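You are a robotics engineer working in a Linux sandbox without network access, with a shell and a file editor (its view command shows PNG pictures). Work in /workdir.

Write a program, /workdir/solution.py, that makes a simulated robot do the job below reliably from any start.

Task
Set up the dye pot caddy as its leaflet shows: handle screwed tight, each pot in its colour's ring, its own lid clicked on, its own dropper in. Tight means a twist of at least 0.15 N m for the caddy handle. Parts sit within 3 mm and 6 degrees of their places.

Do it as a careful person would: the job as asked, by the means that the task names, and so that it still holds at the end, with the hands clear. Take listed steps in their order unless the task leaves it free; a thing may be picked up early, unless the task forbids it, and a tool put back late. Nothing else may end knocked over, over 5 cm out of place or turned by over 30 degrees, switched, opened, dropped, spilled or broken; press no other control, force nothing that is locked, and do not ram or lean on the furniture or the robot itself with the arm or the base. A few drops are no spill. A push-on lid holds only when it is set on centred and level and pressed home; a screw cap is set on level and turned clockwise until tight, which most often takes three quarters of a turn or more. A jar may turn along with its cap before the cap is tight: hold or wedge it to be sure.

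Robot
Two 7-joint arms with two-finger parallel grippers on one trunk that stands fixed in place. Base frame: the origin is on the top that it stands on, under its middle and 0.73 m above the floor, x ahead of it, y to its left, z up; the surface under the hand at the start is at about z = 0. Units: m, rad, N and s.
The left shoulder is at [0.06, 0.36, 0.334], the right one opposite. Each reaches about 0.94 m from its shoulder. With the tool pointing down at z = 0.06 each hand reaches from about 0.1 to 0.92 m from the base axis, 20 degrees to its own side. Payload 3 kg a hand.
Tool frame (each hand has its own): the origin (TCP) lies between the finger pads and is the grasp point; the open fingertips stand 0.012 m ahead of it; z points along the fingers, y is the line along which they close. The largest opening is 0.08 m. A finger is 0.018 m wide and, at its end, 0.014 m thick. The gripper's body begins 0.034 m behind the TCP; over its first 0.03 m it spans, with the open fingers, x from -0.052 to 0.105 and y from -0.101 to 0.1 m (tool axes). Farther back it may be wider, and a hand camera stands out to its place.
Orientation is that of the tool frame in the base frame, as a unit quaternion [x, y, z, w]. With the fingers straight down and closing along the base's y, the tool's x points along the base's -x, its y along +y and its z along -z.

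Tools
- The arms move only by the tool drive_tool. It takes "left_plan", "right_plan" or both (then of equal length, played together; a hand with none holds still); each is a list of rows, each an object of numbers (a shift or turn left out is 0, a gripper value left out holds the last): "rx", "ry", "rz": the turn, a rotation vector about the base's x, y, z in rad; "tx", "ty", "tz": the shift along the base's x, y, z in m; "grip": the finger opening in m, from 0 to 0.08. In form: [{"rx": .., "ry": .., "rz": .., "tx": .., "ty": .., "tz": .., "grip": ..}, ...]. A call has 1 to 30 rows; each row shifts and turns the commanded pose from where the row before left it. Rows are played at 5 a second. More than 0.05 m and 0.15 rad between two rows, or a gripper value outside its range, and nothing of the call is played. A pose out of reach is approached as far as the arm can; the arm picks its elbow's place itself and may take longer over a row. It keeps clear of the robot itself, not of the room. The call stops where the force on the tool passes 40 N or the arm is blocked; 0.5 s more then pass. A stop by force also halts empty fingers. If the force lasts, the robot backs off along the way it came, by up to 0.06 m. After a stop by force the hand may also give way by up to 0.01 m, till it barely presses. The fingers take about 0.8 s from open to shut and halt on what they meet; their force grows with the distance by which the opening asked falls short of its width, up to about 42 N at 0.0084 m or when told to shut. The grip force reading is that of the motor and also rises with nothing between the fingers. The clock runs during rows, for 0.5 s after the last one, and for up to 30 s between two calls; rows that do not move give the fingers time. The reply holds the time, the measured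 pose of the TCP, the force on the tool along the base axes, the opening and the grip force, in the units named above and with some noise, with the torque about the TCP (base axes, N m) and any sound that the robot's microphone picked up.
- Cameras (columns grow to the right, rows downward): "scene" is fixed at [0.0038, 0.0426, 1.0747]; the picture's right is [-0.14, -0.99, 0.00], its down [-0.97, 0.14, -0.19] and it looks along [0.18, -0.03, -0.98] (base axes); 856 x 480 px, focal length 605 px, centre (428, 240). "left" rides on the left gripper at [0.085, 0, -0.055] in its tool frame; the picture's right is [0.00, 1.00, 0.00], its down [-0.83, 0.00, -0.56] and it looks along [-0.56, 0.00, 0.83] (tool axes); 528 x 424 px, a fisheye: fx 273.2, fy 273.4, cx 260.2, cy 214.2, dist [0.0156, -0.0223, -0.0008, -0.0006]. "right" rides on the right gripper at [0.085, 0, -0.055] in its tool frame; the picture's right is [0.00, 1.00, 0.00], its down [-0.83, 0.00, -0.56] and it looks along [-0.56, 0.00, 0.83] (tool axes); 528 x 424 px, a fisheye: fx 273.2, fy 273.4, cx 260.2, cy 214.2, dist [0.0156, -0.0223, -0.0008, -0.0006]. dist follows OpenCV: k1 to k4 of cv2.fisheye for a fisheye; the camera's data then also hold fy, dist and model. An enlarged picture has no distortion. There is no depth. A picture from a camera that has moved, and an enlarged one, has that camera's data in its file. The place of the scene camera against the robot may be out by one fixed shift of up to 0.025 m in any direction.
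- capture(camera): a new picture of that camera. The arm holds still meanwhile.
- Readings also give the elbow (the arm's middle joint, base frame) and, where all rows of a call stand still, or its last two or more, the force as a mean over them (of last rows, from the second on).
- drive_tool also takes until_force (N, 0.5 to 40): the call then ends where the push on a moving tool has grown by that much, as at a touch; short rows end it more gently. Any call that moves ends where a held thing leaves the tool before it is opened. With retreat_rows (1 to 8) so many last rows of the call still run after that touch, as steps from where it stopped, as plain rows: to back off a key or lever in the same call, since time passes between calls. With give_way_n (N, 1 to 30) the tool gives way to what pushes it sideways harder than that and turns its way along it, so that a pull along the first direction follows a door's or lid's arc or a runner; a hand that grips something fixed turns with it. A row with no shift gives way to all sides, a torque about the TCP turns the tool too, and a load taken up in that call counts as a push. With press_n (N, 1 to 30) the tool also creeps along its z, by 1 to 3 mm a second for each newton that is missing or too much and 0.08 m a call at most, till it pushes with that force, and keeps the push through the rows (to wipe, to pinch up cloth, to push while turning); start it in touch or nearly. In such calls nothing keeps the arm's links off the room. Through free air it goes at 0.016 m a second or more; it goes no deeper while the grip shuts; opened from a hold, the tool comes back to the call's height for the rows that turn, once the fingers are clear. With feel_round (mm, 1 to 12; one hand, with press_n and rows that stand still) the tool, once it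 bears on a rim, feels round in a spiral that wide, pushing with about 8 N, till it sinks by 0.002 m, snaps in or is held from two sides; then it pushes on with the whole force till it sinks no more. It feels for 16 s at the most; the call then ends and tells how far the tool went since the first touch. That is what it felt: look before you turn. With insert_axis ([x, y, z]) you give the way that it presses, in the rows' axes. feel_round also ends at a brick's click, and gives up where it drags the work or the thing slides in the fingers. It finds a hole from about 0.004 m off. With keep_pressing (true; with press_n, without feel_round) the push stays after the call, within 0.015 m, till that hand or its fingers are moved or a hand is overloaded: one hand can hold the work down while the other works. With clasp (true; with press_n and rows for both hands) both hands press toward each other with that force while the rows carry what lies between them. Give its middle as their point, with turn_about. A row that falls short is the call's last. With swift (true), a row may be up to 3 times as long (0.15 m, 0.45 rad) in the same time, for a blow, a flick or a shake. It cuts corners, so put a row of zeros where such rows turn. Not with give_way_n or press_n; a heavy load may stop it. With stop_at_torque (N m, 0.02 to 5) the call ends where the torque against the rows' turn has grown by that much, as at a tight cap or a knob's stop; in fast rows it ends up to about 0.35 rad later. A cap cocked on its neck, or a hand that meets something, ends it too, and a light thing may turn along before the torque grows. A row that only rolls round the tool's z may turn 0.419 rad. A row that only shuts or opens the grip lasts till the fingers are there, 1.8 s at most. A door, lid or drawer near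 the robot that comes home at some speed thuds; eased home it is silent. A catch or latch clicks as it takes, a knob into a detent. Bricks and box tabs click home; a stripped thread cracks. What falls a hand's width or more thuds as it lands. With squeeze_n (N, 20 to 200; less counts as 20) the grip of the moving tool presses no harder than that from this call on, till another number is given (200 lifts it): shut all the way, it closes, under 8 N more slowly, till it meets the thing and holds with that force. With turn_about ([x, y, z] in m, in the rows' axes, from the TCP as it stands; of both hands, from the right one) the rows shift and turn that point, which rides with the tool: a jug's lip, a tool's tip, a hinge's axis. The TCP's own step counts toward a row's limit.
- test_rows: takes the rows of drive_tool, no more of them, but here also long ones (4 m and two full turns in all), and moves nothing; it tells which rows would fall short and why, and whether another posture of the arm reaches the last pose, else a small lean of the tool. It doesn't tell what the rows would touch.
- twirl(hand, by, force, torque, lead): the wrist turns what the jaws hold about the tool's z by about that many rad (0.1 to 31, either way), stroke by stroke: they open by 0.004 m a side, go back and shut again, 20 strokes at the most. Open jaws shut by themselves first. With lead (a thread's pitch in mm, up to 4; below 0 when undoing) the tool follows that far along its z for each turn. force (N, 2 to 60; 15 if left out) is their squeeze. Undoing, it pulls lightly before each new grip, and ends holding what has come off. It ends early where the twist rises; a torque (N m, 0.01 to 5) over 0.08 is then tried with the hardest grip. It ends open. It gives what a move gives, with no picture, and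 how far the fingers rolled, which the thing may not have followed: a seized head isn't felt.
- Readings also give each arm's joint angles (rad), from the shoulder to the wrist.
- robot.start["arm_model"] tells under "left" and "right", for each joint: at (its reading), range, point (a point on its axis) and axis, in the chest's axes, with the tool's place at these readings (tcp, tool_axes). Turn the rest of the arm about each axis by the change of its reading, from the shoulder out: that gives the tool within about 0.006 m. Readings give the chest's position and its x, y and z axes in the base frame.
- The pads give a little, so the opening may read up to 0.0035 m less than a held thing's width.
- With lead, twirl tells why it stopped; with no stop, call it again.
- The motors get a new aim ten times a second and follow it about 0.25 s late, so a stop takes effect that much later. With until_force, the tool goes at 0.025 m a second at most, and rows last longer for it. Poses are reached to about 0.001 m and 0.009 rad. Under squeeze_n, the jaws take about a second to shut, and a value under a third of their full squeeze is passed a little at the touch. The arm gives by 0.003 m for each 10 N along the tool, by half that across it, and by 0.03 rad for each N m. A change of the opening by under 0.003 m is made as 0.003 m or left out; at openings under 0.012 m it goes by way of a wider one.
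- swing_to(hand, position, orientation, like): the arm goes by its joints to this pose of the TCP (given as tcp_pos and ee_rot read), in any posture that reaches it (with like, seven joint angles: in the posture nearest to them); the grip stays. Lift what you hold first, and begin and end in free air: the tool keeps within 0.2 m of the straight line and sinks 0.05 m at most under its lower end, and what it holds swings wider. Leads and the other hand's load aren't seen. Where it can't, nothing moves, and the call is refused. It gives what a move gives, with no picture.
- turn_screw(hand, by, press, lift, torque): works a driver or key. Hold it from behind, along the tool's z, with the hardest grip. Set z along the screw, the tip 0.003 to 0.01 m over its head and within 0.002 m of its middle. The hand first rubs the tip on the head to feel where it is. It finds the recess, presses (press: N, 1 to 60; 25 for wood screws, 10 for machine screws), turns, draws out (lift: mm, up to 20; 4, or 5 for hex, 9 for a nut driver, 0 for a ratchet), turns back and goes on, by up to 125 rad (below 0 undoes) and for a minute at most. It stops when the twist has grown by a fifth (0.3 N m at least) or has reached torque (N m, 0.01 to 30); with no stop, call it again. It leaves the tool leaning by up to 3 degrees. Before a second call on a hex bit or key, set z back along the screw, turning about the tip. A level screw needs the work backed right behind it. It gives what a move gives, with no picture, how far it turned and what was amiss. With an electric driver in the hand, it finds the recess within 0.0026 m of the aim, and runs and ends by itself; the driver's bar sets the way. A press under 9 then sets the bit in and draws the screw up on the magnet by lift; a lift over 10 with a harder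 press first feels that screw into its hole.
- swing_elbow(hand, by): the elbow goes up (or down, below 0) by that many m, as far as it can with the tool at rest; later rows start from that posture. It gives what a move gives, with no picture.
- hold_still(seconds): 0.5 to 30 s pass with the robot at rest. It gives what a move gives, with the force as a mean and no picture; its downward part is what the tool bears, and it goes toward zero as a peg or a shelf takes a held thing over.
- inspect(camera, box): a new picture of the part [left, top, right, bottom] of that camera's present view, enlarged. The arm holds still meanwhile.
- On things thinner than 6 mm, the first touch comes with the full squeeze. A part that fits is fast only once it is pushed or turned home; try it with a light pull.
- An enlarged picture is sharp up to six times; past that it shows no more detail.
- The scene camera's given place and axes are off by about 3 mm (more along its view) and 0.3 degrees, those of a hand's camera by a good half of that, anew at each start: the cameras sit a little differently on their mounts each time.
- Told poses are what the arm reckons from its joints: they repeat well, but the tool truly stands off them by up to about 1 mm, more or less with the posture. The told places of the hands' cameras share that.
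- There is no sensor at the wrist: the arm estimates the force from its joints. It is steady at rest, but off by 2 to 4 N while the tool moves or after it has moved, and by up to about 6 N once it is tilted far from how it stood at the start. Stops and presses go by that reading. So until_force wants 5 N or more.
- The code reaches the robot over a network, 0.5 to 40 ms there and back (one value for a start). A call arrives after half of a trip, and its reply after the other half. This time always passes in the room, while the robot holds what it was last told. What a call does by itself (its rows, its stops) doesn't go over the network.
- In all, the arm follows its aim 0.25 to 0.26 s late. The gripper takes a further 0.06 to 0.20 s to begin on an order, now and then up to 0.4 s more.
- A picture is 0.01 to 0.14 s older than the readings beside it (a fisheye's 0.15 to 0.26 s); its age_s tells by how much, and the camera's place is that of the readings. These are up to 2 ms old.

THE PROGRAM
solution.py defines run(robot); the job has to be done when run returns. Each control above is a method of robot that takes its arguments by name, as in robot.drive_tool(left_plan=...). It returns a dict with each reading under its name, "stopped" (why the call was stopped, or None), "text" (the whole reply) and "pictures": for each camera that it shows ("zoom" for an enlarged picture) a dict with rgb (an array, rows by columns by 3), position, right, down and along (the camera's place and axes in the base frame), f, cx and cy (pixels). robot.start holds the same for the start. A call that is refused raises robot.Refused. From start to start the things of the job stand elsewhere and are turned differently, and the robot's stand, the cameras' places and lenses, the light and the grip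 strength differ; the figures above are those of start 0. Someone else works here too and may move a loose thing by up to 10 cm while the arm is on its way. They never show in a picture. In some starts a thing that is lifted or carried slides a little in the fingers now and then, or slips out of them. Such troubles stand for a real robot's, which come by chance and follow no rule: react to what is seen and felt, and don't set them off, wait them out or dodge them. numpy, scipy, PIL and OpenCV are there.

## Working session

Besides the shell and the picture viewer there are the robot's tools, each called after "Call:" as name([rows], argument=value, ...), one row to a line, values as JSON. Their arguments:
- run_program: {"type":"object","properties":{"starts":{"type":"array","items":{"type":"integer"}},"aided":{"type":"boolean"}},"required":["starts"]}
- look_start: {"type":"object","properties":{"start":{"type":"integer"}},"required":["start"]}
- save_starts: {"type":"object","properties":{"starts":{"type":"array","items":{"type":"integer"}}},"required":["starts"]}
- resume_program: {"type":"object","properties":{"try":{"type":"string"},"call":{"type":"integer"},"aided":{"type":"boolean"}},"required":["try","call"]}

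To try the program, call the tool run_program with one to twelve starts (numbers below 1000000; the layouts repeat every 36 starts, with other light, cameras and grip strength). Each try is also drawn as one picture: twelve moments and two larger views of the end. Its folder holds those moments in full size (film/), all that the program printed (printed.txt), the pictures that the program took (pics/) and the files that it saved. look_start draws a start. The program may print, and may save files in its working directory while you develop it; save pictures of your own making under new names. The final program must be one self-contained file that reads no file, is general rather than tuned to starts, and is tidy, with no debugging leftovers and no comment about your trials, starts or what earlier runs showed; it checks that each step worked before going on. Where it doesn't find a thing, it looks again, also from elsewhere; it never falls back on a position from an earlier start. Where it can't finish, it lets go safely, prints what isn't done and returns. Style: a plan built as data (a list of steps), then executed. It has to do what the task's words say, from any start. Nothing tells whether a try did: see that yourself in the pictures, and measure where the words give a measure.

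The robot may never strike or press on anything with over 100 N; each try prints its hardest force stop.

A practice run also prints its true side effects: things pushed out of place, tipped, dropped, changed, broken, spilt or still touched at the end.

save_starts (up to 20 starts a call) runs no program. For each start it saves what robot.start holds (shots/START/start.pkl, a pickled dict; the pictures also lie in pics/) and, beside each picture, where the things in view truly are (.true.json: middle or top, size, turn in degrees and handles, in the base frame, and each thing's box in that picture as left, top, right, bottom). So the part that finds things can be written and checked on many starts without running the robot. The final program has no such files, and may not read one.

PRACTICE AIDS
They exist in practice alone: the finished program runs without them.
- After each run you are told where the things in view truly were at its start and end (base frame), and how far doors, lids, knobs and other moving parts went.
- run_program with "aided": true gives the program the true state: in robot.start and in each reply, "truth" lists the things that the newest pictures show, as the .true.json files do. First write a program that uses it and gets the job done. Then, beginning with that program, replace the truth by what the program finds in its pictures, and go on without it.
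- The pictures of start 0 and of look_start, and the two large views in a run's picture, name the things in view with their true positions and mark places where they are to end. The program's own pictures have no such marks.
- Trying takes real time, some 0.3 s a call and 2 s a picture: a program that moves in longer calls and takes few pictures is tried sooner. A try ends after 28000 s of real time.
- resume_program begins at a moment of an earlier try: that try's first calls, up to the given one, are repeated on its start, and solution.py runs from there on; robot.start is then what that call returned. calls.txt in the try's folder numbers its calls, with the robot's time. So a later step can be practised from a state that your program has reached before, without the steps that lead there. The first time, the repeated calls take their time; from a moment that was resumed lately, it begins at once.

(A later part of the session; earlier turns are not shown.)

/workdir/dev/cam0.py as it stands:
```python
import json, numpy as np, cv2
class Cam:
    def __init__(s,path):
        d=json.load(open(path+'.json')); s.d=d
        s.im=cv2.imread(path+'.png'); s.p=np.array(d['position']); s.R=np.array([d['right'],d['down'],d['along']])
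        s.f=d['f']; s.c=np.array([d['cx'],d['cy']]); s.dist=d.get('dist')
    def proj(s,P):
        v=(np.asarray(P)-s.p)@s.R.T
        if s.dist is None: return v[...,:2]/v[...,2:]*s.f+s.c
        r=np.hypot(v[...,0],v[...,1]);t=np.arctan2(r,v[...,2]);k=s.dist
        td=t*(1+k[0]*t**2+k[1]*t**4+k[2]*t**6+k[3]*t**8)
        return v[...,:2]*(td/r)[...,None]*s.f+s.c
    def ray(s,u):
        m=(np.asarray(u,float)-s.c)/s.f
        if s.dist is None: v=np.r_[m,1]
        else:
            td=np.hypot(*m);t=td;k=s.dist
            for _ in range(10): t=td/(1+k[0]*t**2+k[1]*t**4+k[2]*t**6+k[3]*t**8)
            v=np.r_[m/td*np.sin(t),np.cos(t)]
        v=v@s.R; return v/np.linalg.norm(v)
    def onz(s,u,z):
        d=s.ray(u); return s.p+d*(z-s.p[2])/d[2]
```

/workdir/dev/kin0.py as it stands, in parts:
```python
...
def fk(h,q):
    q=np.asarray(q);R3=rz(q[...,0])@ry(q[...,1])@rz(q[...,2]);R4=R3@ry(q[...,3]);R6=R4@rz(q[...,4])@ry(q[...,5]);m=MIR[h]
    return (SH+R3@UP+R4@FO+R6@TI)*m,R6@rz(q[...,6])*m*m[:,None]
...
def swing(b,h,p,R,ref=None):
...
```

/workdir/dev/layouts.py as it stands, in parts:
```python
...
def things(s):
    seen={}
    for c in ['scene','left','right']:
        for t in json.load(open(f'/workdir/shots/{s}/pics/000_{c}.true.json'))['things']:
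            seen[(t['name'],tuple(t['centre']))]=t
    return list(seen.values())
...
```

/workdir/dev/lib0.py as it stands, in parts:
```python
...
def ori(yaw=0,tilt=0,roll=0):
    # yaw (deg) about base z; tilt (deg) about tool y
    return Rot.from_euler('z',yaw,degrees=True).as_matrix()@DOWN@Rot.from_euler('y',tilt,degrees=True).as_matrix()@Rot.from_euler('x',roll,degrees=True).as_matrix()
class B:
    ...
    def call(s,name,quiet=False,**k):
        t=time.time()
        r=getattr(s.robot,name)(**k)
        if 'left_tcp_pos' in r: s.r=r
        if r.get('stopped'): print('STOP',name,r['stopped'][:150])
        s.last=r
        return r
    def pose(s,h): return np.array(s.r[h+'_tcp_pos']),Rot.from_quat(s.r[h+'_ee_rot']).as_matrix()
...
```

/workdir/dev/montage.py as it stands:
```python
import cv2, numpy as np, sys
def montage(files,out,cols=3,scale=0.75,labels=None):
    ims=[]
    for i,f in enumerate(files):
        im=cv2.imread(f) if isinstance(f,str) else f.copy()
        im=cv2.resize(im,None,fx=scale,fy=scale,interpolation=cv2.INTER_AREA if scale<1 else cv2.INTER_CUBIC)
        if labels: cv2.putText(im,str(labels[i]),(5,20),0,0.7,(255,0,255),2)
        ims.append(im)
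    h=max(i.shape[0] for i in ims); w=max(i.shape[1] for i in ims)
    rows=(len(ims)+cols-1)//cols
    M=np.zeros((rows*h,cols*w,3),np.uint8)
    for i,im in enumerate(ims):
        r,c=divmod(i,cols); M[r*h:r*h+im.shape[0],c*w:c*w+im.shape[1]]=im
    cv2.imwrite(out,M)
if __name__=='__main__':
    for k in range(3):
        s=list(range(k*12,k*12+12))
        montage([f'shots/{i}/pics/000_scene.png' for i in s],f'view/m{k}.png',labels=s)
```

View /workdir/view/a.png

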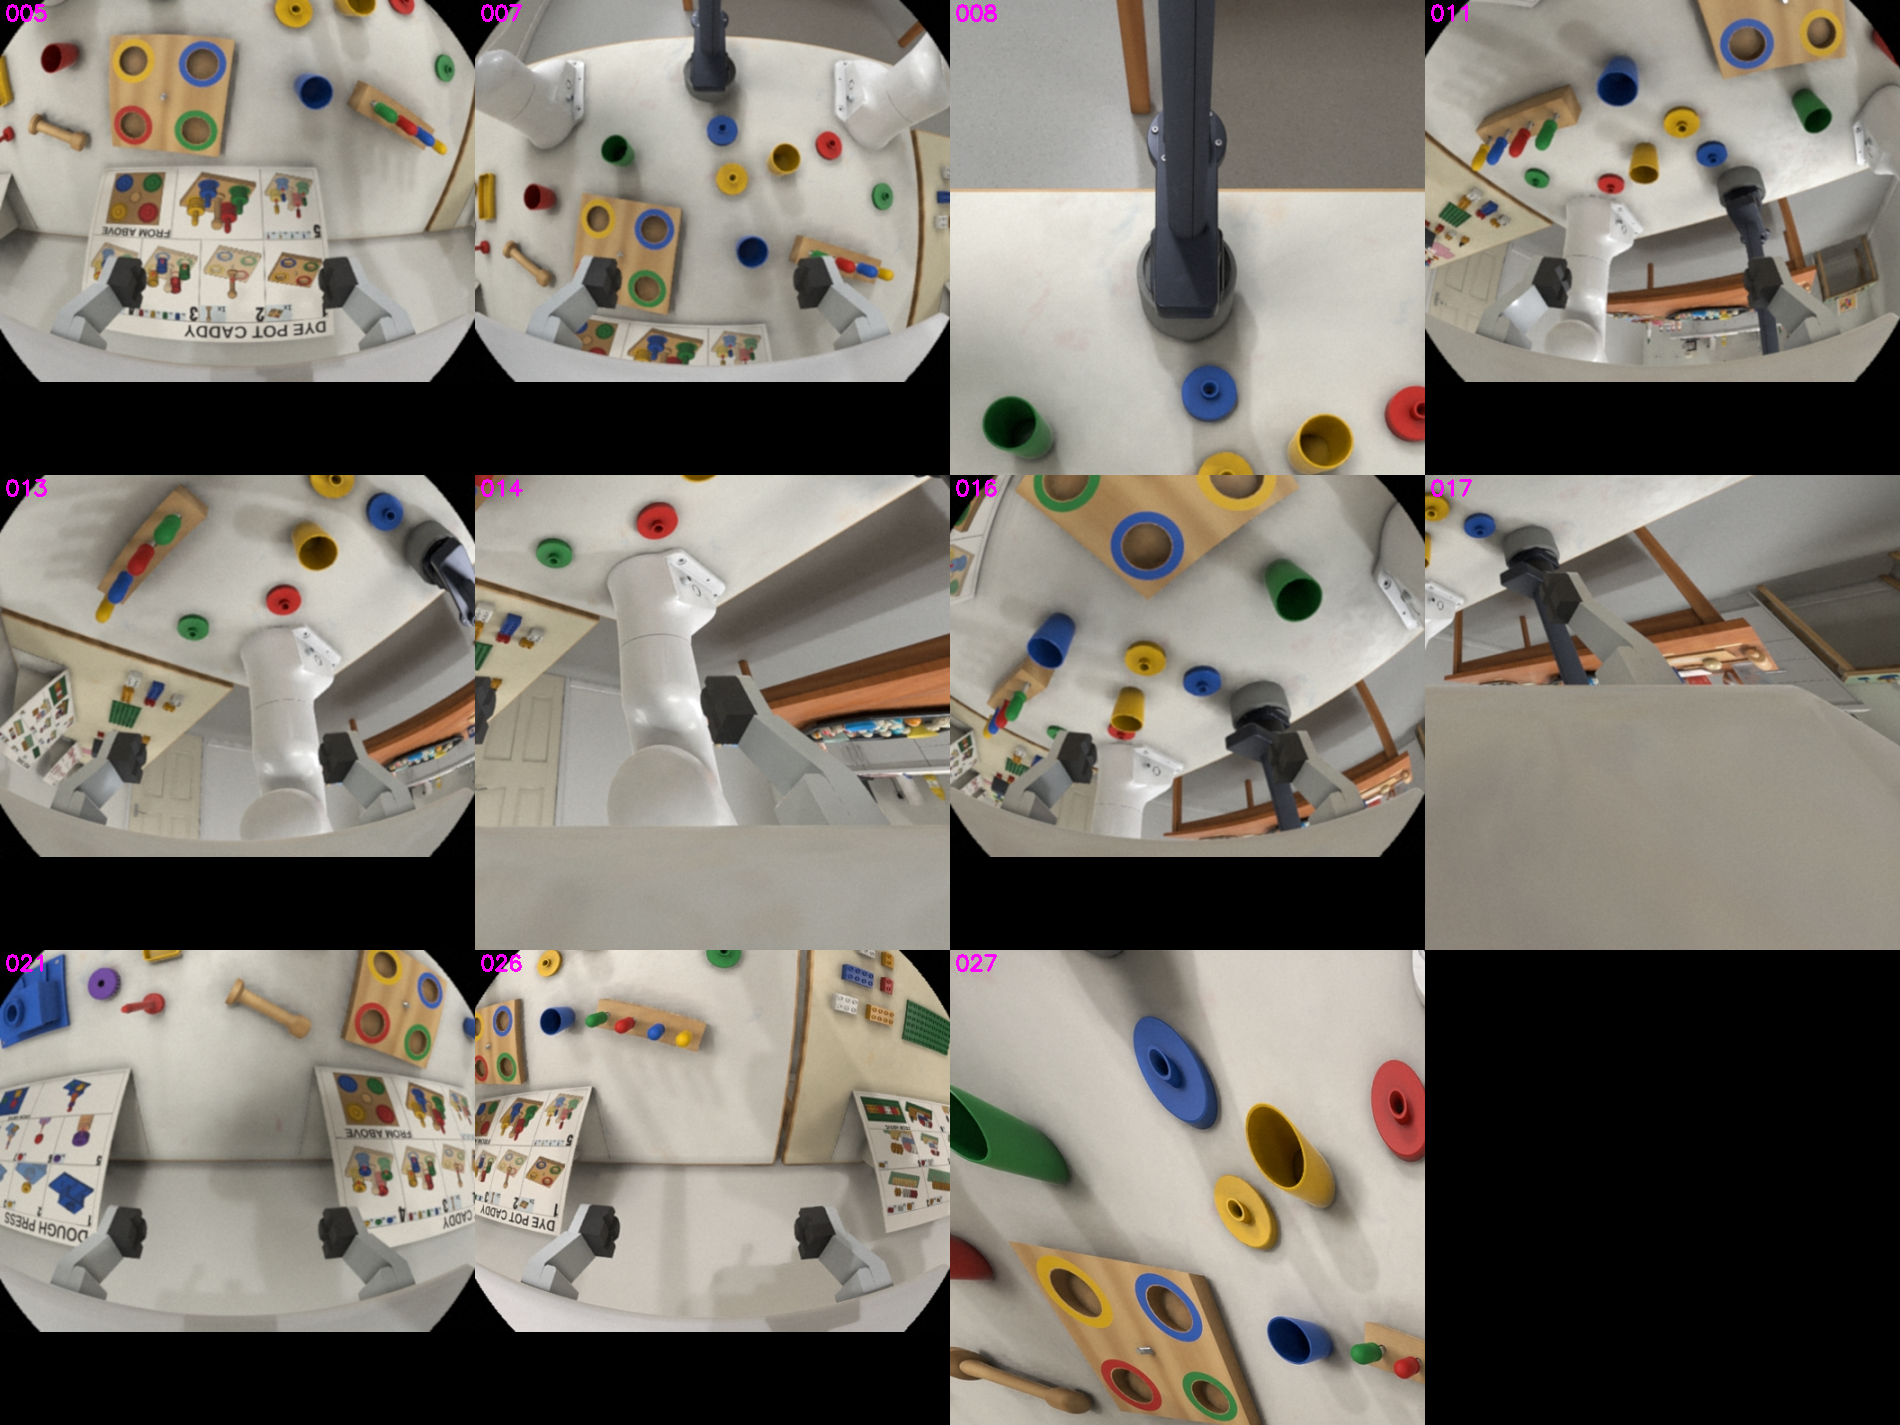

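```bash
cd /workdir; cat > dev/mast.py <<'E'
import sys; sys.path.insert(0,'dev')
from cam0 import *
from montage import montage
from layouts import things
np.set_printoptions(precision=3,suppress=True)
def line(im,c,a,b,col=(255,0,255)):
    P=c.proj(np.linspace(a,b,12)); cv2.polylines(im,[np.round(P).astype(np.int32)],False,col,1,cv2.LINE_AA)
def box(im,c,lo,hi,col=(255,0,255)):
    import itertools
    V=np.array(list(itertools.product(*zip(lo,hi))))
    for i in range(8):
        for k in(1,2,4):
            if not i&k: line(im,c,V[i],V[i|k],col)
def circle(im,c,o,r,col=(0,255,255)):
    T=np.linspace(0,6.29,30); cv2.polylines(im,[np.round(c.proj(np.array(o)+r*np.c_[np.cos(T),np.sin(T),0*T])).astype(np.int32)],False,col,1,cv2.LINE_AA)
out=[]
for f in ['runs/012_start0/pics/008_zoom','runs/012_start0/pics/016_right','runs/012_start0/pics/014_zoom','shots/10/pics/000_scene','shots/3/pics/000_scene','shots/25/pics/000_scene']:
    c=Cam(f); im=c.im.copy()
    circle(im,c,(0,0,0),.05); circle(im,c,(0,0,.04),.05)
    box(im,c,(-.13,-.028,.065),(.06,.028,.1))
    line(im,c,(-.01,0,.1),(-.13,0,.95),(0,255,0))
    for y in(.36,-.36): circle(im,c,(.06,y,0),.072); circle(im,c,(.06,y,.14),.056); box(im,c,(-.094,y-.095,0),(.06,y+.095,.05))
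    out.append(im)
montage([out[0],out[1],out[2]],'view/a.png',cols=3,scale=1.1); montage([out[3],out[4][:,300:],out[5][:,:556]],'view/b.png',cols=3,scale=.75)
A,B_=cv2.imread('view/a.png'),cv2.imread('view/b.png'); w=max(A.shape[1],B_.shape[1])
cv2.imwrite('view/a.png',np.vstack([np.pad(x,((0,0),(0,w-x.shape[1]),(0,0))) for x in(A,B_)]))
for s in range(36):
    c=Cam(f'shots/{s}/pics/000_left'); xs=np.arange(.55,.85,.002); ys=c.p[1]+np.linspace(.04,.12,20)
    G=np.array([[x,y,0] for x in xs for y in ys]); u=c.proj(G).astype(np.float32)
    v=cv2.remap(c.im,u[:,0].reshape(len(xs),-1),u[:,1].reshape(len(xs),-1),cv2.INTER_LINEAR).astype(float)
    w=np.median(v[...,2]-v[...,0]-.5*v.mean(2),1); d=w[2:-2]-(w[:-4]+w[4:])/2
    L=[t for t in things(s) if 'leaflet' in t['name']][0]['centre']
    print(s,round(xs[2+d.argmax()],3),round(xs[2+d.argmax()]-L[0],3),end=' | ')
E
python3 dev/mast.py
```

```text
0 0.686 0.11 | 1 0.736 0.112 | 2 0.734 0.122 | 3 0.736 0.137 | 4 0.734 0.117 | 5 0.736 0.128 | 6 0.736 0.112 | 7 0.734 0.117 | 8 0.734 0.11 | 9 0.73 0.105 | 10 0.69 0.116 | 11 0.734 0.16 | 12 0.734 0.108 | 13 0.736 0.119 | 14 0.736 0.11 | 15 0.686 0.145 | 16 0.734 0.114 | 17 0.734 0.131 | 18 0.734 0.123 | 19 0.736 0.112 | 20 0.574 -0.05 | 21 0.678 0.104 | 22 0.734 0.132 | 23 0.738 0.125 | 24 0.736 0.12 | 25 0.734 0.11 | 26 0.684 0.11 | 27 0.738 0.113 | 28 0.738 0.115 | 29 0.684 0.11 | 30 0.734 0.129 | 31 0.732 0.108 | 32 0.734 0.11 | 33 0.74 0.125 | 34 0.734 0.109 | 35 0.734 0.119 | 
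```

View /workdir/view/a.png

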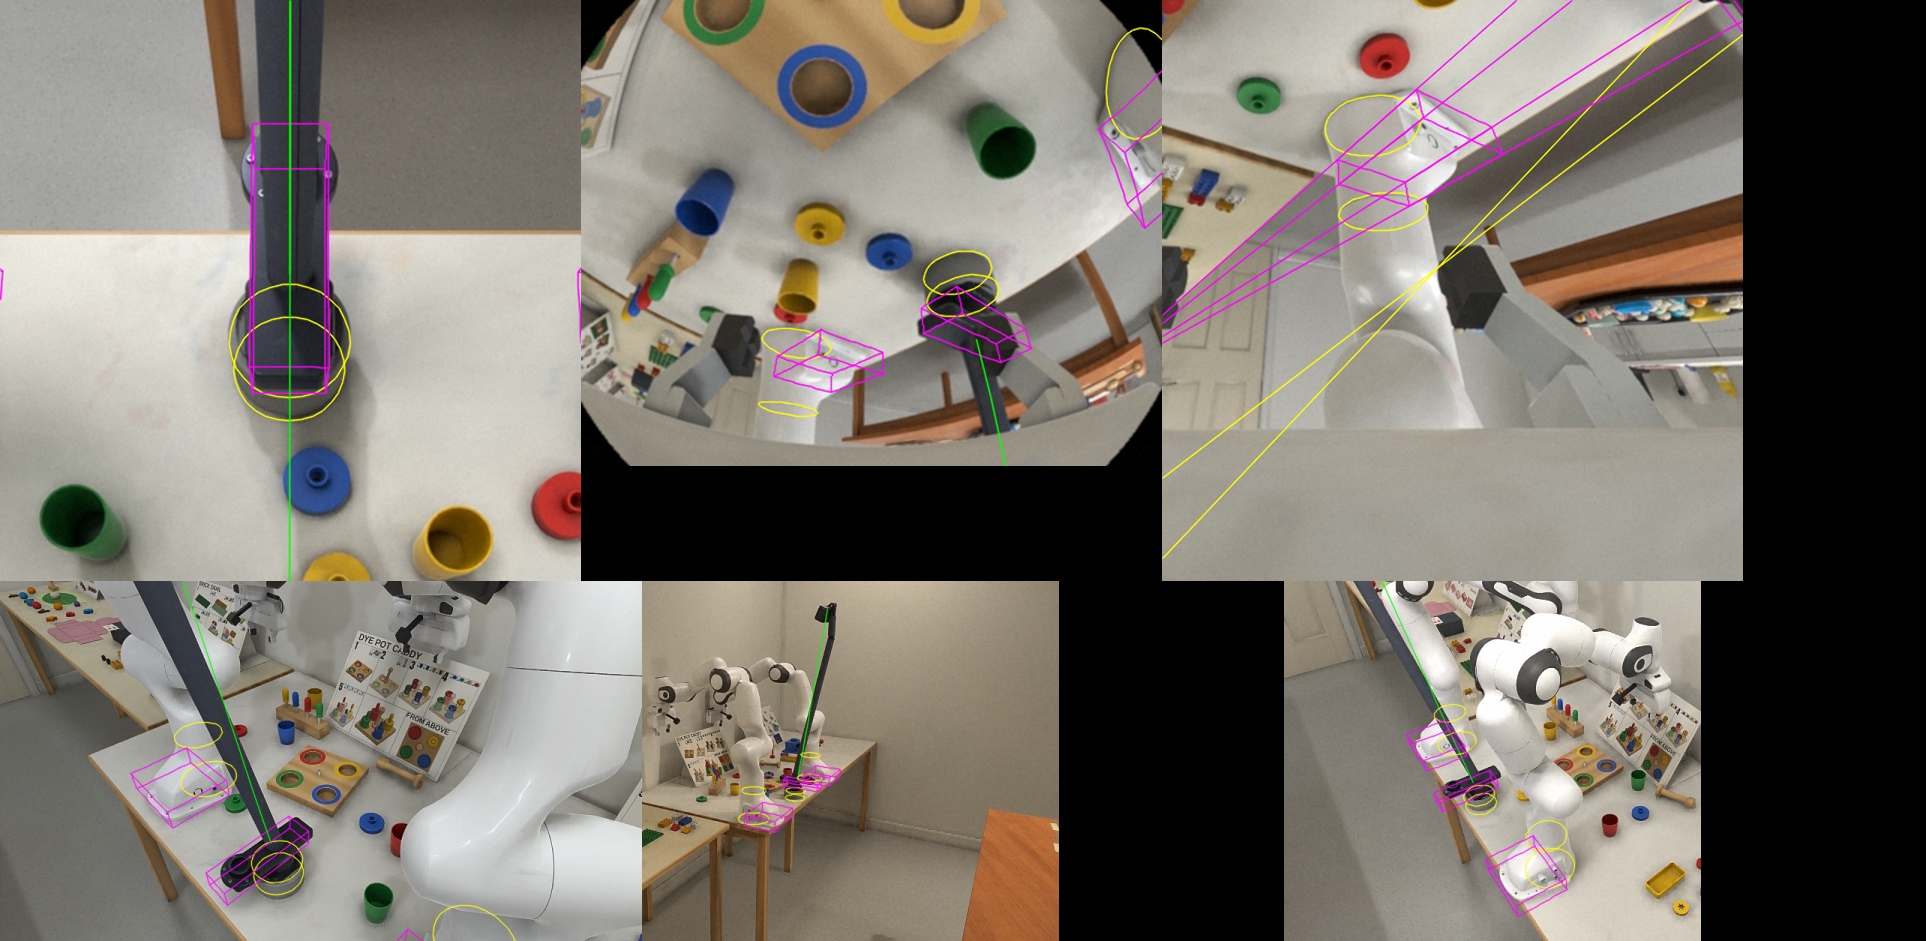

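```bash
cd /workdir
python3 - <<'E'
import cv2,numpy as np,sys
sys.path.insert(0,'dev')
from montage import montage
ims=[cv2.imread(f'shots/{s}/pics/000_{h}.png') for s in range(36) for h in('left','right')]
crop=lambda im:np.hstack([im[265:360,95:180],im[265:360,340:425]])
montage([crop(i) for i in ims[:24]],'view/a.png',cols=6,scale=1.8)
# align on the left/right pad
def g(im): 
    x=cv2.cvtColor(im,cv2.COLOR_BGR2GRAY).astype(np.float32); return np.clip(x/np.percentile(x[265:360,95:425],70),0,.55)
ref=g(ims[0]); S=[]
for im in ims:
    r=[]
    for x0 in(112,352):
        m=cv2.matchTemplate(g(im)[266:358,x0-12:x0+66],ref[278:346,x0:x0+54],cv2.TM_CCOEFF_NORMED); m=cv2.resize(m,None,fx=10,fy=10,interpolation=cv2.INTER_CUBIC); _,v,_,p=cv2.minMaxLoc(m); r+=[p[0]/10-12.45,p[1]/10-12.45,v]
    S.append(r)
S=np.array(S); print(S[:10].round(2)); print(S.mean(0),S.std(0))
E
```

```text
[[-0.05 -0.05  1.    0.05 -0.05  1.  ]
 [ 2.75  1.25  0.94 -1.55  0.25  0.88]
 [ 5.55  2.55  0.98  2.85  0.35  0.98]
 [ 4.35 -2.75  0.92 -4.55 -4.65  0.84]
 [12.35 -5.35  0.88 -1.55 -8.05  0.91]
 [ 7.35 -0.15  0.93  3.45 -2.55  0.97]
 [-1.35  5.75  0.96  2.05  5.25  0.97]
 [ 2.75  0.75  0.94  1.75 -0.45  0.98]
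 [ 2.35 -2.35  0.99  1.35 -3.25  0.99]
 [ 5.05 -3.35  0.96  1.55 -5.85  0.98]]
[ 4.36666667 -0.37083333  0.95251899  0.04861111 -2.00138889  0.94617062] [3.25708629 2.71651009 0.03271716 2.88802571 2.61804598 0.04491088]
```

View /workdir/view/a.png

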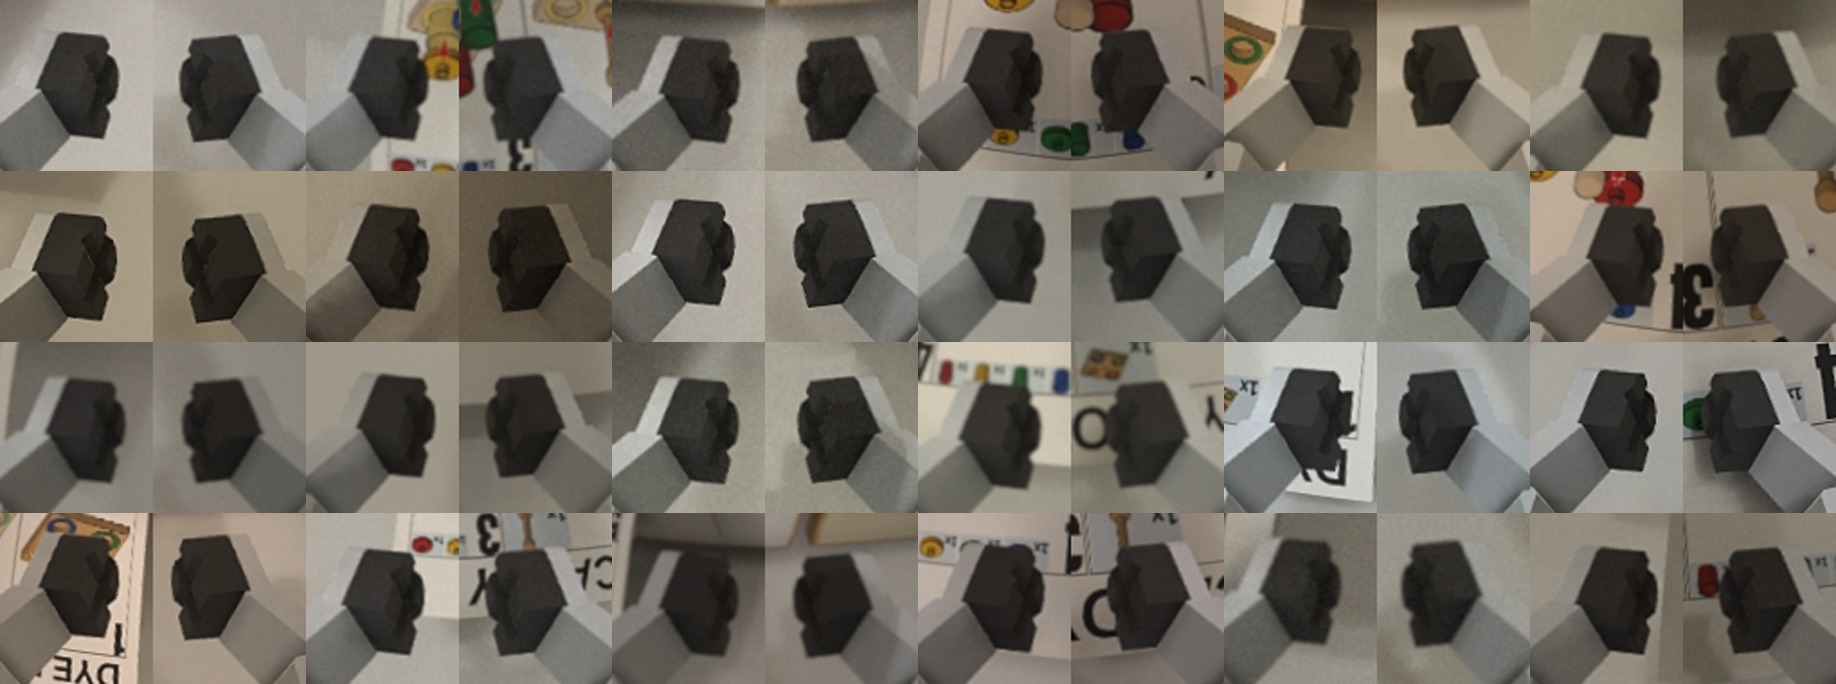

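```bash
cd /workdir; cat > dev/pad.py <<'E'
import cv2,numpy as np,sys
sys.path.insert(0,'dev')
from cam0 import *
from scipy.spatial.transform import Rotation as Rot
import pickle
# warp every start picture on to a plane through the pads, in the tool frame
ys=np.arange(.034,.060,.00005); ws=np.arange(-.018,.018,.00005)
e=np.array([.55,0,.835]); 
Y,W=np.meshgrid(ys,ws[::-1]); T=[]
for s in range(36):
    d=pickle.load(open(f'shots/{s}/start.pkl','rb'))
    for h in('left','right'):
        c=Cam(f'shots/{s}/pics/000_{h}'); 
        c.p=np.array([.085,0,-.055]); a=np.arctan2(.5640,.8258); c.R=np.array([[0,1,0],[-np.cos(a),0,-np.sin(a)],[-np.sin(a),0,np.cos(a)]])
        g=cv2.cvtColor(c.im,cv2.COLOR_BGR2GRAY).astype(np.float32); g=np.clip(g/np.percentile(g[265:360,95:425],70),0,.65)
        for sg in(1,-1):
            P=W[...,None]*e+np.stack([0*Y,sg*Y,0*Y],-1)+np.array([.003,0,-.002]); u=c.proj(P).astype(np.float32)
            T.append(cv2.remap(g,u[...,0],u[...,1],cv2.INTER_CUBIC))
small=lambda x:cv2.resize(x,None,fx=.25,fy=.25,interpolation=cv2.INTER_AREA)
ref=np.median(T,0)
for it in range(3):
    S=[]
    for t in T:
        m=cv2.matchTemplate(np.pad(small(t),20,mode='edge'),small(ref),cv2.TM_CCOEFF_NORMED); m=cv2.resize(m,None,fx=4,fy=4,interpolation=cv2.INTER_CUBIC); p=cv2.minMaxLoc(m)[3]; S.append(p)
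    S=np.array(S,float); S-=S.mean(0)
    ref=np.median([cv2.warpAffine(t,np.array([[1,0,-s[0]],[0,1,-s[1]]]),t.shape[::-1],borderMode=cv2.BORDER_REPLICATE) for t,s in zip(T,S)],0).astype(np.float32)
print(S.std(0)*.05)
cn,_=cv2.findContours((ref<.47).astype(np.uint8),0,1); cn=max(cn,key=len); ap=cv2.approxPolyDP(cn,3,True)[:,0]
im=cv2.cvtColor((ref*380).astype(np.uint8),cv2.COLOR_GRAY2BGR)
for i,p in enumerate(ap): cv2.circle(im,tuple(p),2,(0,0,255),-1); cv2.putText(im,str(i),tuple(p),0,.5,(255,0,0)); print(i,round(ys[p[0]]*1e3-40,1),round(ws[::-1][p[1]]*1e3,1),end=' | ')
cv2.imwrite('view/a.png',im)
E
python3 dev/pad.py
```

```text
[1.32718344 1.03463034]
0 8.2 12.3 | 1 4.1 12.5 | 2 -1.6 12.2 | 3 -2.0 11.9 | 4 -2.8 10.6 | 5 -2.6 9.0 | 6 -4.4 7.6 | 7 -5.3 4.9 | 8 -5.3 2.2 | 9 -4.8 0.1 | 10 -3.1 -1.7 | 11 -3.8 -3.5 | 12 -3.8 -4.1 | 13 -2.8 -7.9 | 14 -2.4 -8.4 | 15 5.1 -8.7 | 16 11.5 -0.9 | 17 11.8 -0.1 | 18 12.8 0.4 | 19 12.9 0.8 | 20 9.0 11.3 | 
```

View /workdir/view/a.png

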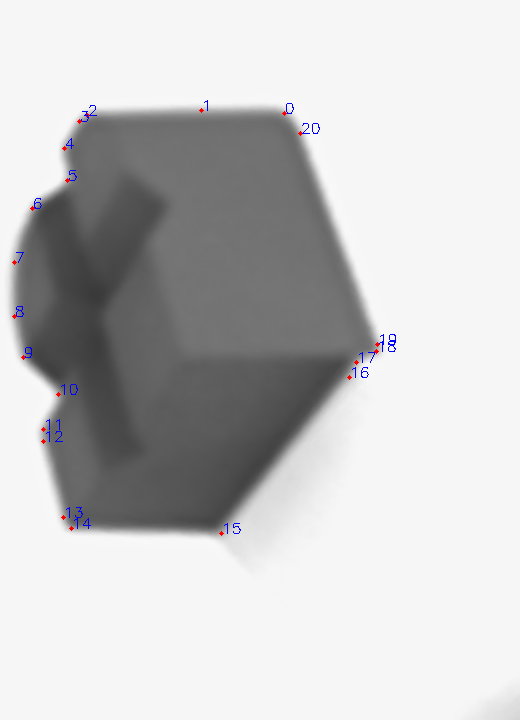

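```bash
cd /workdir
cat dev/lib0.py dev/kin0.py > solution.py; cat >> solution.py <<'E'
def run(robot):
    b=B(robot)
    b.call('drive_tool',**{h+'_plan':[{'tz':(.40-b.pose(h)[0][2])/5}]*5+[{'tx':min(0,.5-b.pose(h)[0][0])/5}]*5 for h in('left','right')})
    PARK=np.array([-1.1,-.3,0,2.0,0,1.44,0])
    def park(h): p,R=fk(h,PARK); swing(b,h,p,R,PARK)
    park('right')
    for h,s in(('left',1),('right',-1)):
        for (x,y,z),yaw,tilt in(((.48,.36,.33),0,28),((.44,.04,.35),0,8),((.30,.10,.33),0,35)):
            swing(b,h,np.array([x,y*s,z]),ori(yaw,tilt)); b.call('hold_still',seconds=.5); b.call('capture',camera=h)
        if h=='left': park(h)
E
```

```text
(no output)
```

Call:
run_program(starts=[0,1,3,7,9,10,11,13,15,19,21,29])

```text
start 0: the program ran to its end; ended at 25 s after 21 calls; force stops 0; side effects: none; picture: runs/013_start0/film.png
truly, at the start (base frame, m): pot caddy middle [0.341, -0.159, 0.019], turned 172.0 degrees; dye pot middle [0.242, -0.342, 0.029], turned 66.0 degrees; dropper middle [0.354, 0.223, 0.058], turned -108.0 degrees; dye pot middle [0.174, 0.129, 0.029], turned -117.0 degrees; dropper middle [0.382, 0.314, 0.058], turned -108.0 degrees; dye pot middle [0.158, -0.164, 0.029], turned 115.0 degrees; dropper middle [0.339, 0.177, 0.058], turned -108.0 degrees; dye pot middle [0.328, 0.069, 0.029], turned -75.0 degrees; dropper middle [0.368, 0.271, 0.058], turned -108.0 degrees; caddy handle middle [0.387, -0.393, 0.02], turned 63.0 degrees; pot lid middle [0.133, 0.24, 0.011], turned -135.0 degrees; pot lid middle [0.204, 0.041, 0.011], turned -83.0 degrees; pot lid middle [0.236, 0.373, 0.011], turned -150.0 degrees; pot lid middle [0.111, 0.024, 0.011], turned 32.0 degrees; dye pot caddy leaflet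 middle [0.576, -0.103, 0.133], turned -90.0 degrees; dropper block middle [0.36, 0.246, 0.02], turned -108.0 degrees
truly, at the end (base frame, m): pot caddy middle [0.341, -0.159, 0.019], turned 172.0 degrees; dye pot middle [0.242, -0.342, 0.029], turned 66.0 degrees; dropper middle [0.354, 0.223, 0.058], turned -108.0 degrees; dye pot middle [0.174, 0.129, 0.029], turned -117.0 degrees; dropper middle [0.382, 0.314, 0.058], turned -108.0 degrees; dye pot middle [0.158, -0.164, 0.029], turned 115.0 degrees; dropper middle [0.339, 0.177, 0.058], turned -108.0 degrees; dye pot middle [0.328, 0.069, 0.029], turned -75.0 degrees; dropper middle [0.368, 0.271, 0.058], turned -108.0 degrees; caddy handle middle [0.387, -0.393, 0.02], turned 63.0 degrees; pot lid middle [0.133, 0.24, 0.011], turned -135.0 degrees; pot lid middle [0.204, 0.041, 0.011], turned -83.0 degrees; pot lid middle [0.236, 0.373, 0.011], turned -150.0 degrees; pot lid middle [0.111, 0.024, 0.011], turned 32.0 degrees; dye pot caddy leaflet middle [0.576, -0.103, 0.133], turned -90.0 degrees
swing [ 0.271 -0.775  0.486] want [-1.1  -0.3  -0.    2.   -0.    1.44  0.  ] dq [ 0.05 -0.   -0.04  0.   -0.01 -0.    0.01] dp [0.7 0.1 0.2] real 2.8 sim 2.9
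swing [0.48 0.36 0.33] want [ 0.   -0.07 -0.    2.11 -0.    1.59  0.  ] dq [ 0.04 -0.   -0.03 -0.   -0.    0.    0.  ] dp [ 0.2 -0.3  0.2] real 2.4 sim 1.2
swing [0.44 0.04 0.35] want [ 0.26 -0.11  0.39  2.12  0.13  1.24  0.6 ] dq [ 0.08  0.   -0.08 -0.   -0.01  0.    0.01] dp [-0.2 -0.2 -0.1] real 1.6 sim 1.7
swing [0.3  0.1  0.33] want [ 0.55 -0.28  0.07  2.37  0.36  1.58  0.52] dq [ 0.   -0.    0.    0.   -0.   -0.01 -0.  ] dp [-0.2 -0.2 -0.2] real 1.6 sim 1.2
swing [0.271 0.775 0.486] want [-1.1  -0.3  -0.    2.   -0.    1.44  0.  ] dq [ 0.04  0.   -0.04 -0.   -0.01  0.01  0.  ] dp [-0.   0.5  0.2] real 4.0 sim 3.5
swing [ 0.48 -0.36  0.33] want [ 0.   -0.07 -0.    2.11 -0.    1.59  0.  ] dq [-0.08 -0.    0.08  0.    0.01 -0.   -0.01] dp [-0.5 -0.3  0.4] real 2.8 sim 3.1
swing [ 0.44 -0.04  0.35] want [ 0.26 -0.11  0.39  2.12  0.13  1.24  0.6 ] dq [-0.03  0.    0.03 -0.   -0.    0.    0.  ] dp [ 0.2 -0.2  0.3] real 1.4 sim 1.5
swing [ 0.3  -0.1   0.33] want [ 0.55 -0.28  0.07  2.37  0.36  1.58  0.52] dq [-0.01 -0.    0.01  0.   -0.   -0.    0.  ] dp [-0.4 -0.3  0.6] real 1.2 sim 1.3

start 1: the program ran to its end; ended at 24 s after 21 calls; force stops 0; side effects: none; picture: runs/013_start1/film.png
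truly, at the start (base frame, m): pot caddy middle [0.283, 0.049, 0.019], turned 170.0 degrees; dye pot middle [0.435, -0.142, 0.029], turned 155.0 degrees; dropper middle [0.478, 0.171, 0.058], turned -89.0 degrees; dye pot middle [0.302, 0.287, 0.029], turned -133.0 degrees; dropper middle [0.475, 0.266, 0.058], turned -89.0 degrees; dye pot middle [0.342, -0.177, 0.029], turned -157.0 degrees; dropper middle [0.479, 0.123, 0.058], turned -89.0 degrees; dye pot middle [0.447, -0.012, 0.029], turned -106.0 degrees; dropper middle [0.476, 0.221, 0.058], turned -89.0 degrees; caddy handle middle [0.463, -0.306, 0.02], turned 85.0 degrees; pot lid middle [0.19, 0.243, 0.011], turned -55.0 degrees; pot lid middle [0.266, -0.32, 0.011], turned -76.0 degrees; pot lid middle [0.469, 0.385, 0.011], turned -103.0 degrees; pot lid middle [0.571, -0.31, 0.011], turned -165.0 degrees; dye pot caddy leaflet middle [0.624, -0.01, 0.133], turned -90.0 degrees; dropper block middle [0.476, 0.195, 0.02], turned -89.0 degrees
truly, at the end (base frame, m): pot caddy middle [0.283, 0.049, 0.019], turned 170.0 degrees; dye pot middle [0.435, -0.142, 0.029], turned 155.0 degrees; dropper middle [0.478, 0.171, 0.058], turned -89.0 degrees; dye pot middle [0.302, 0.287, 0.029], turned -133.0 degrees; dropper middle [0.475, 0.266, 0.058], turned -89.0 degrees; dye pot middle [0.342, -0.177, 0.029], turned -157.0 degrees; dropper middle [0.479, 0.123, 0.058], turned -89.0 degrees; dye pot middle [0.447, -0.012, 0.029], turned -106.0 degrees; dropper middle [0.476, 0.221, 0.058], turned -89.0 degrees; caddy handle middle [0.463, -0.306, 0.02], turned 85.0 degrees; pot lid middle [0.19, 0.243, 0.011], turned -55.0 degrees; pot lid middle [0.266, -0.32, 0.011], turned -76.0 degrees; pot lid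 middle [0.469, 0.385, 0.011], turned -103.0 degrees; pot lid middle [0.571, -0.31, 0.011], turned -165.0 degrees; dye pot caddy leaflet middle [0.624, -0.01, 0.133], turned -90.0 degrees
swing [ 0.271 -0.775  0.486] want [-1.1  -0.3  -0.    2.   -0.    1.44  0.  ] dq [ 0.04 -0.   -0.03  0.   -0.01  0.    0.  ] dp [-0.5  0.2  0.2] real 3.8 sim 3.2
swing [0.48 0.36 0.33] want [ 0.   -0.07 -0.    2.11 -0.    1.59  0.  ] dq [-0.03 -0.    0.03  0.    0.    0.    0.  ] dp [ 0.2 -0.2  0.5] real 2.1 sim 1.2
swing [0.44 0.04 0.35] want [ 0.26 -0.11  0.39  2.12  0.13  1.24  0.6 ] dq [ 0.02  0.   -0.01 -0.   -0.01  0.    0.01] dp [ 0.  -0.4  0.2] real 1.5 sim 1.5
swing [0.3  0.1  0.33] want [ 0.55 -0.28  0.07  2.37  0.36  1.58  0.52] dq [-0. -0.  0.  0. -0. -0.  0.] dp [-0.5  0.1 -0.4] real 1.5 sim 1.3
swing [0.271 0.775 0.486] want [-1.1  -0.3  -0.    2.   -0.    1.44  0.  ] dq [ 0.04 -0.   -0.04  0.   -0.01 -0.    0.01] dp [-0.3 -0.1  0.3] real 3.6 sim 3.3
swing [ 0.48 -0.36  0.33] want [ 0.   -0.07 -0.    2.11 -0.    1.59  0.  ] dq [-0.06  0.    0.06 -0.    0.    0.   -0.  ] dp [ 0.5  0.  -0.2] real 3.0 sim 2.6
swing [ 0.44 -0.04  0.35] want [ 0.26 -0.11  0.39  2.12  0.13  1.24  0.6 ] dq [-0.01  0.    0.01 -0.   -0.01  0.01  0.01] dp [-0.4  0.2  0.2] real 1.7 sim 1.5
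swing [ 0.3  -0.1   0.33] want [ 0.55 -0.28  0.07  2.37  0.36  1.58  0.52] dq [-0. -0.  0.  0.  0.  0. -0.] dp [-0.4 -0.5  0.2] real 1.6 sim 1.3

start 3: the program ran to its end; ended at 26 s after 21 calls; force stops 0; side effects: none; picture: runs/013_start3/film.png
truly, at the start (base frame, m): pot caddy middle [0.193, -0.091, 0.019], turned -17.0 degrees; dye pot middle [0.151, -0.265, 0.029], turned -163.0 degrees; dropper middle [0.412, 0.088, 0.058], turned -73.0 degrees; dye pot middle [0.284, 0.13, 0.029], turned 52.0 degrees; dropper middle [0.382, 0.178, 0.058], turned -73.0 degrees; dye pot middle [0.465, -0.368, 0.029], turned 96.0 degrees; dropper middle [0.426, 0.042, 0.058], turned -73.0 degrees; dye pot middle [0.104, 0.139, 0.029], turned 34.0 degrees; dropper middle [0.396, 0.135, 0.058], turned -73.0 degrees; caddy handle middle [0.348, -0.43, 0.02], turned 3.0 degrees; pot lid middle [0.421, -0.143, 0.011], turned -10.0 degrees; pot lid middle [0.387, 0.291, 0.011], turned 120.0 degrees; pot lid middle [0.273, -0.267, 0.011], turned -20.0 degrees; dye pot caddy leaflet middle [0.599, -0.071, 0.133], turned -94.0 degrees; dropper block middle [0.403, 0.111, 0.02], turned -73.0 degrees; plunger middle [0.42, -0.625, 0.063], turned 90.0 degrees
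truly, at the end (base frame, m): pot caddy middle [0.193, -0.091, 0.019], turned -17.0 degrees; dye pot middle [0.151, -0.265, 0.029], turned -163.0 degrees; dropper middle [0.412, 0.088, 0.058], turned -73.0 degrees; dye pot middle [0.284, 0.13, 0.029], turned 52.0 degrees; dropper middle [0.382, 0.178, 0.058], turned -73.0 degrees; dye pot middle [0.465, -0.368, 0.029], turned 96.0 degrees; dropper middle [0.426, 0.042, 0.058], turned -73.0 degrees; dye pot middle [0.104, 0.139, 0.029], turned 34.0 degrees; dropper middle [0.396, 0.135, 0.058], turned -73.0 degrees; caddy handle middle [0.348, -0.43, 0.02], turned 3.0 degrees; pot lid middle [0.421, -0.143, 0.011], turned -10.0 degrees; pot lid middle [0.185, -0.352, 0.011], turned -176.0 degrees; pot lid middle [0.387, 0.291, 0.011], turned 120.0 degrees; pot lid middle [0.273, -0.267, 0.011], turned -20.0 degrees; dye pot caddy leaflet middle [0.599, -0.071, 0.133], turned -94.0 degrees; dropper block middle [0.403, 0.111, 0.02], turned -73.0 degrees
swing [ 0.271 -0.775  0.486] want [-1.1  -0.3  -0.    2.   -0.    1.44  0.  ] dq [ 0.04  0.   -0.03 -0.   -0.01  0.    0.  ] dp [-0.5 -0.  -0.2] real 2.6 sim 2.4
swing [0.48 0.36 0.33] want [ 0.   -0.07 -0.    2.11 -0.    1.59  0.  ] dq [ 0.01 -0.   -0.02  0.    0.   -0.   -0.  ] dp [0.1 0.4 0. ] real 2.5 sim 1.3
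swing [0.44 0.04 0.35] want [ 0.26 -0.11  0.39  2.12  0.13  1.24  0.6 ] dq [ 0.06  0.01 -0.06 -0.   -0.01  0.    0.  ] dp [ 0.4  0.5 -0.2] real 2.3 sim 2.3
swing [0.3  0.1  0.33] want [ 0.55 -0.28  0.07  2.37  0.36  1.58  0.52] dq [-0.01  0.    0.01 -0.    0.    0.    0.  ] dp [-0.3  0.3 -0.3] real 2.2 sim 2.1
swing [0.271 0.775 0.486] want [-1.1  -0.3  -0.    2.   -0.    1.44  0.  ] dq [ 0.04  0.   -0.03 -0.   -0.01  0.    0.  ] dp [-0.   0.4  0.5] real 2.9 sim 3.5
swing [ 0.48 -0.36  0.33] want [ 0.   -0.07 -0.    2.11 -0.    1.59  0.  ] dq [-0.08  0.    0.08  0.    0.    0.   -0.  ] dp [ 0.   0.3 -0.1] real 3.3 sim 2.7
swing [ 0.44 -0.04  0.35] want [ 0.26 -0.11  0.39  2.12  0.13  1.24  0.6 ] dq [-0.03  0.    0.03 -0.    0.    0.   -0.  ] dp [-0.3  0.9 -0.4] real 1.4 sim 1.7
swing [ 0.3  -0.1   0.33] want [ 0.55 -0.28  0.07  2.37  0.36  1.58  0.52] dq [ 0.   -0.    0.    0.    0.   -0.01 -0.01] dp [-0.3  0.1  0. ] real 1.6 sim 1.3

start 7: the program ran to its end; ended at 25 s after 21 calls; force stops 0; side effects: none; picture: runs/013_start7/film.png
truly, at the start (base frame, m): pot caddy middle [0.289, 0.104, 0.019], turned 12.0 degrees; dye pot middle [0.451, -0.253, 0.029], turned 119.0 degrees; dropper middle [0.461, 0.258, 0.058], turned -92.0 degrees; dye pot middle [0.339, 0.405, 0.029], turned 62.0 degrees; dropper middle [0.463, 0.352, 0.058], turned -92.0 degrees; dye pot middle [0.381, -0.09, 0.029], turned 96.0 degrees; dropper middle [0.46, 0.209, 0.058], turned -92.0 degrees; dye pot middle [0.647, 0.271, 0.029], turned 21.0 degrees; dropper middle [0.462, 0.307, 0.058], turned -92.0 degrees; caddy handle middle [0.428, -0.388, 0.02], turned -11.0 degrees; pot lid middle [0.464, 0.09, 0.011], turned -132.0 degrees; pot lid middle [0.239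, -0.225, 0.011], turned 66.0 degrees; pot lid middle [0.327, 0.305, 0.011], turned 89.0 degrees; pot lid middle [0.209, -0.392, 0.011], turned 46.0 degrees; dye pot caddy leaflet middle [0.617, -0.026, 0.133], turned -90.0 degrees; dropper block middle [0.461, 0.282, 0.02], turned -92.0 degrees
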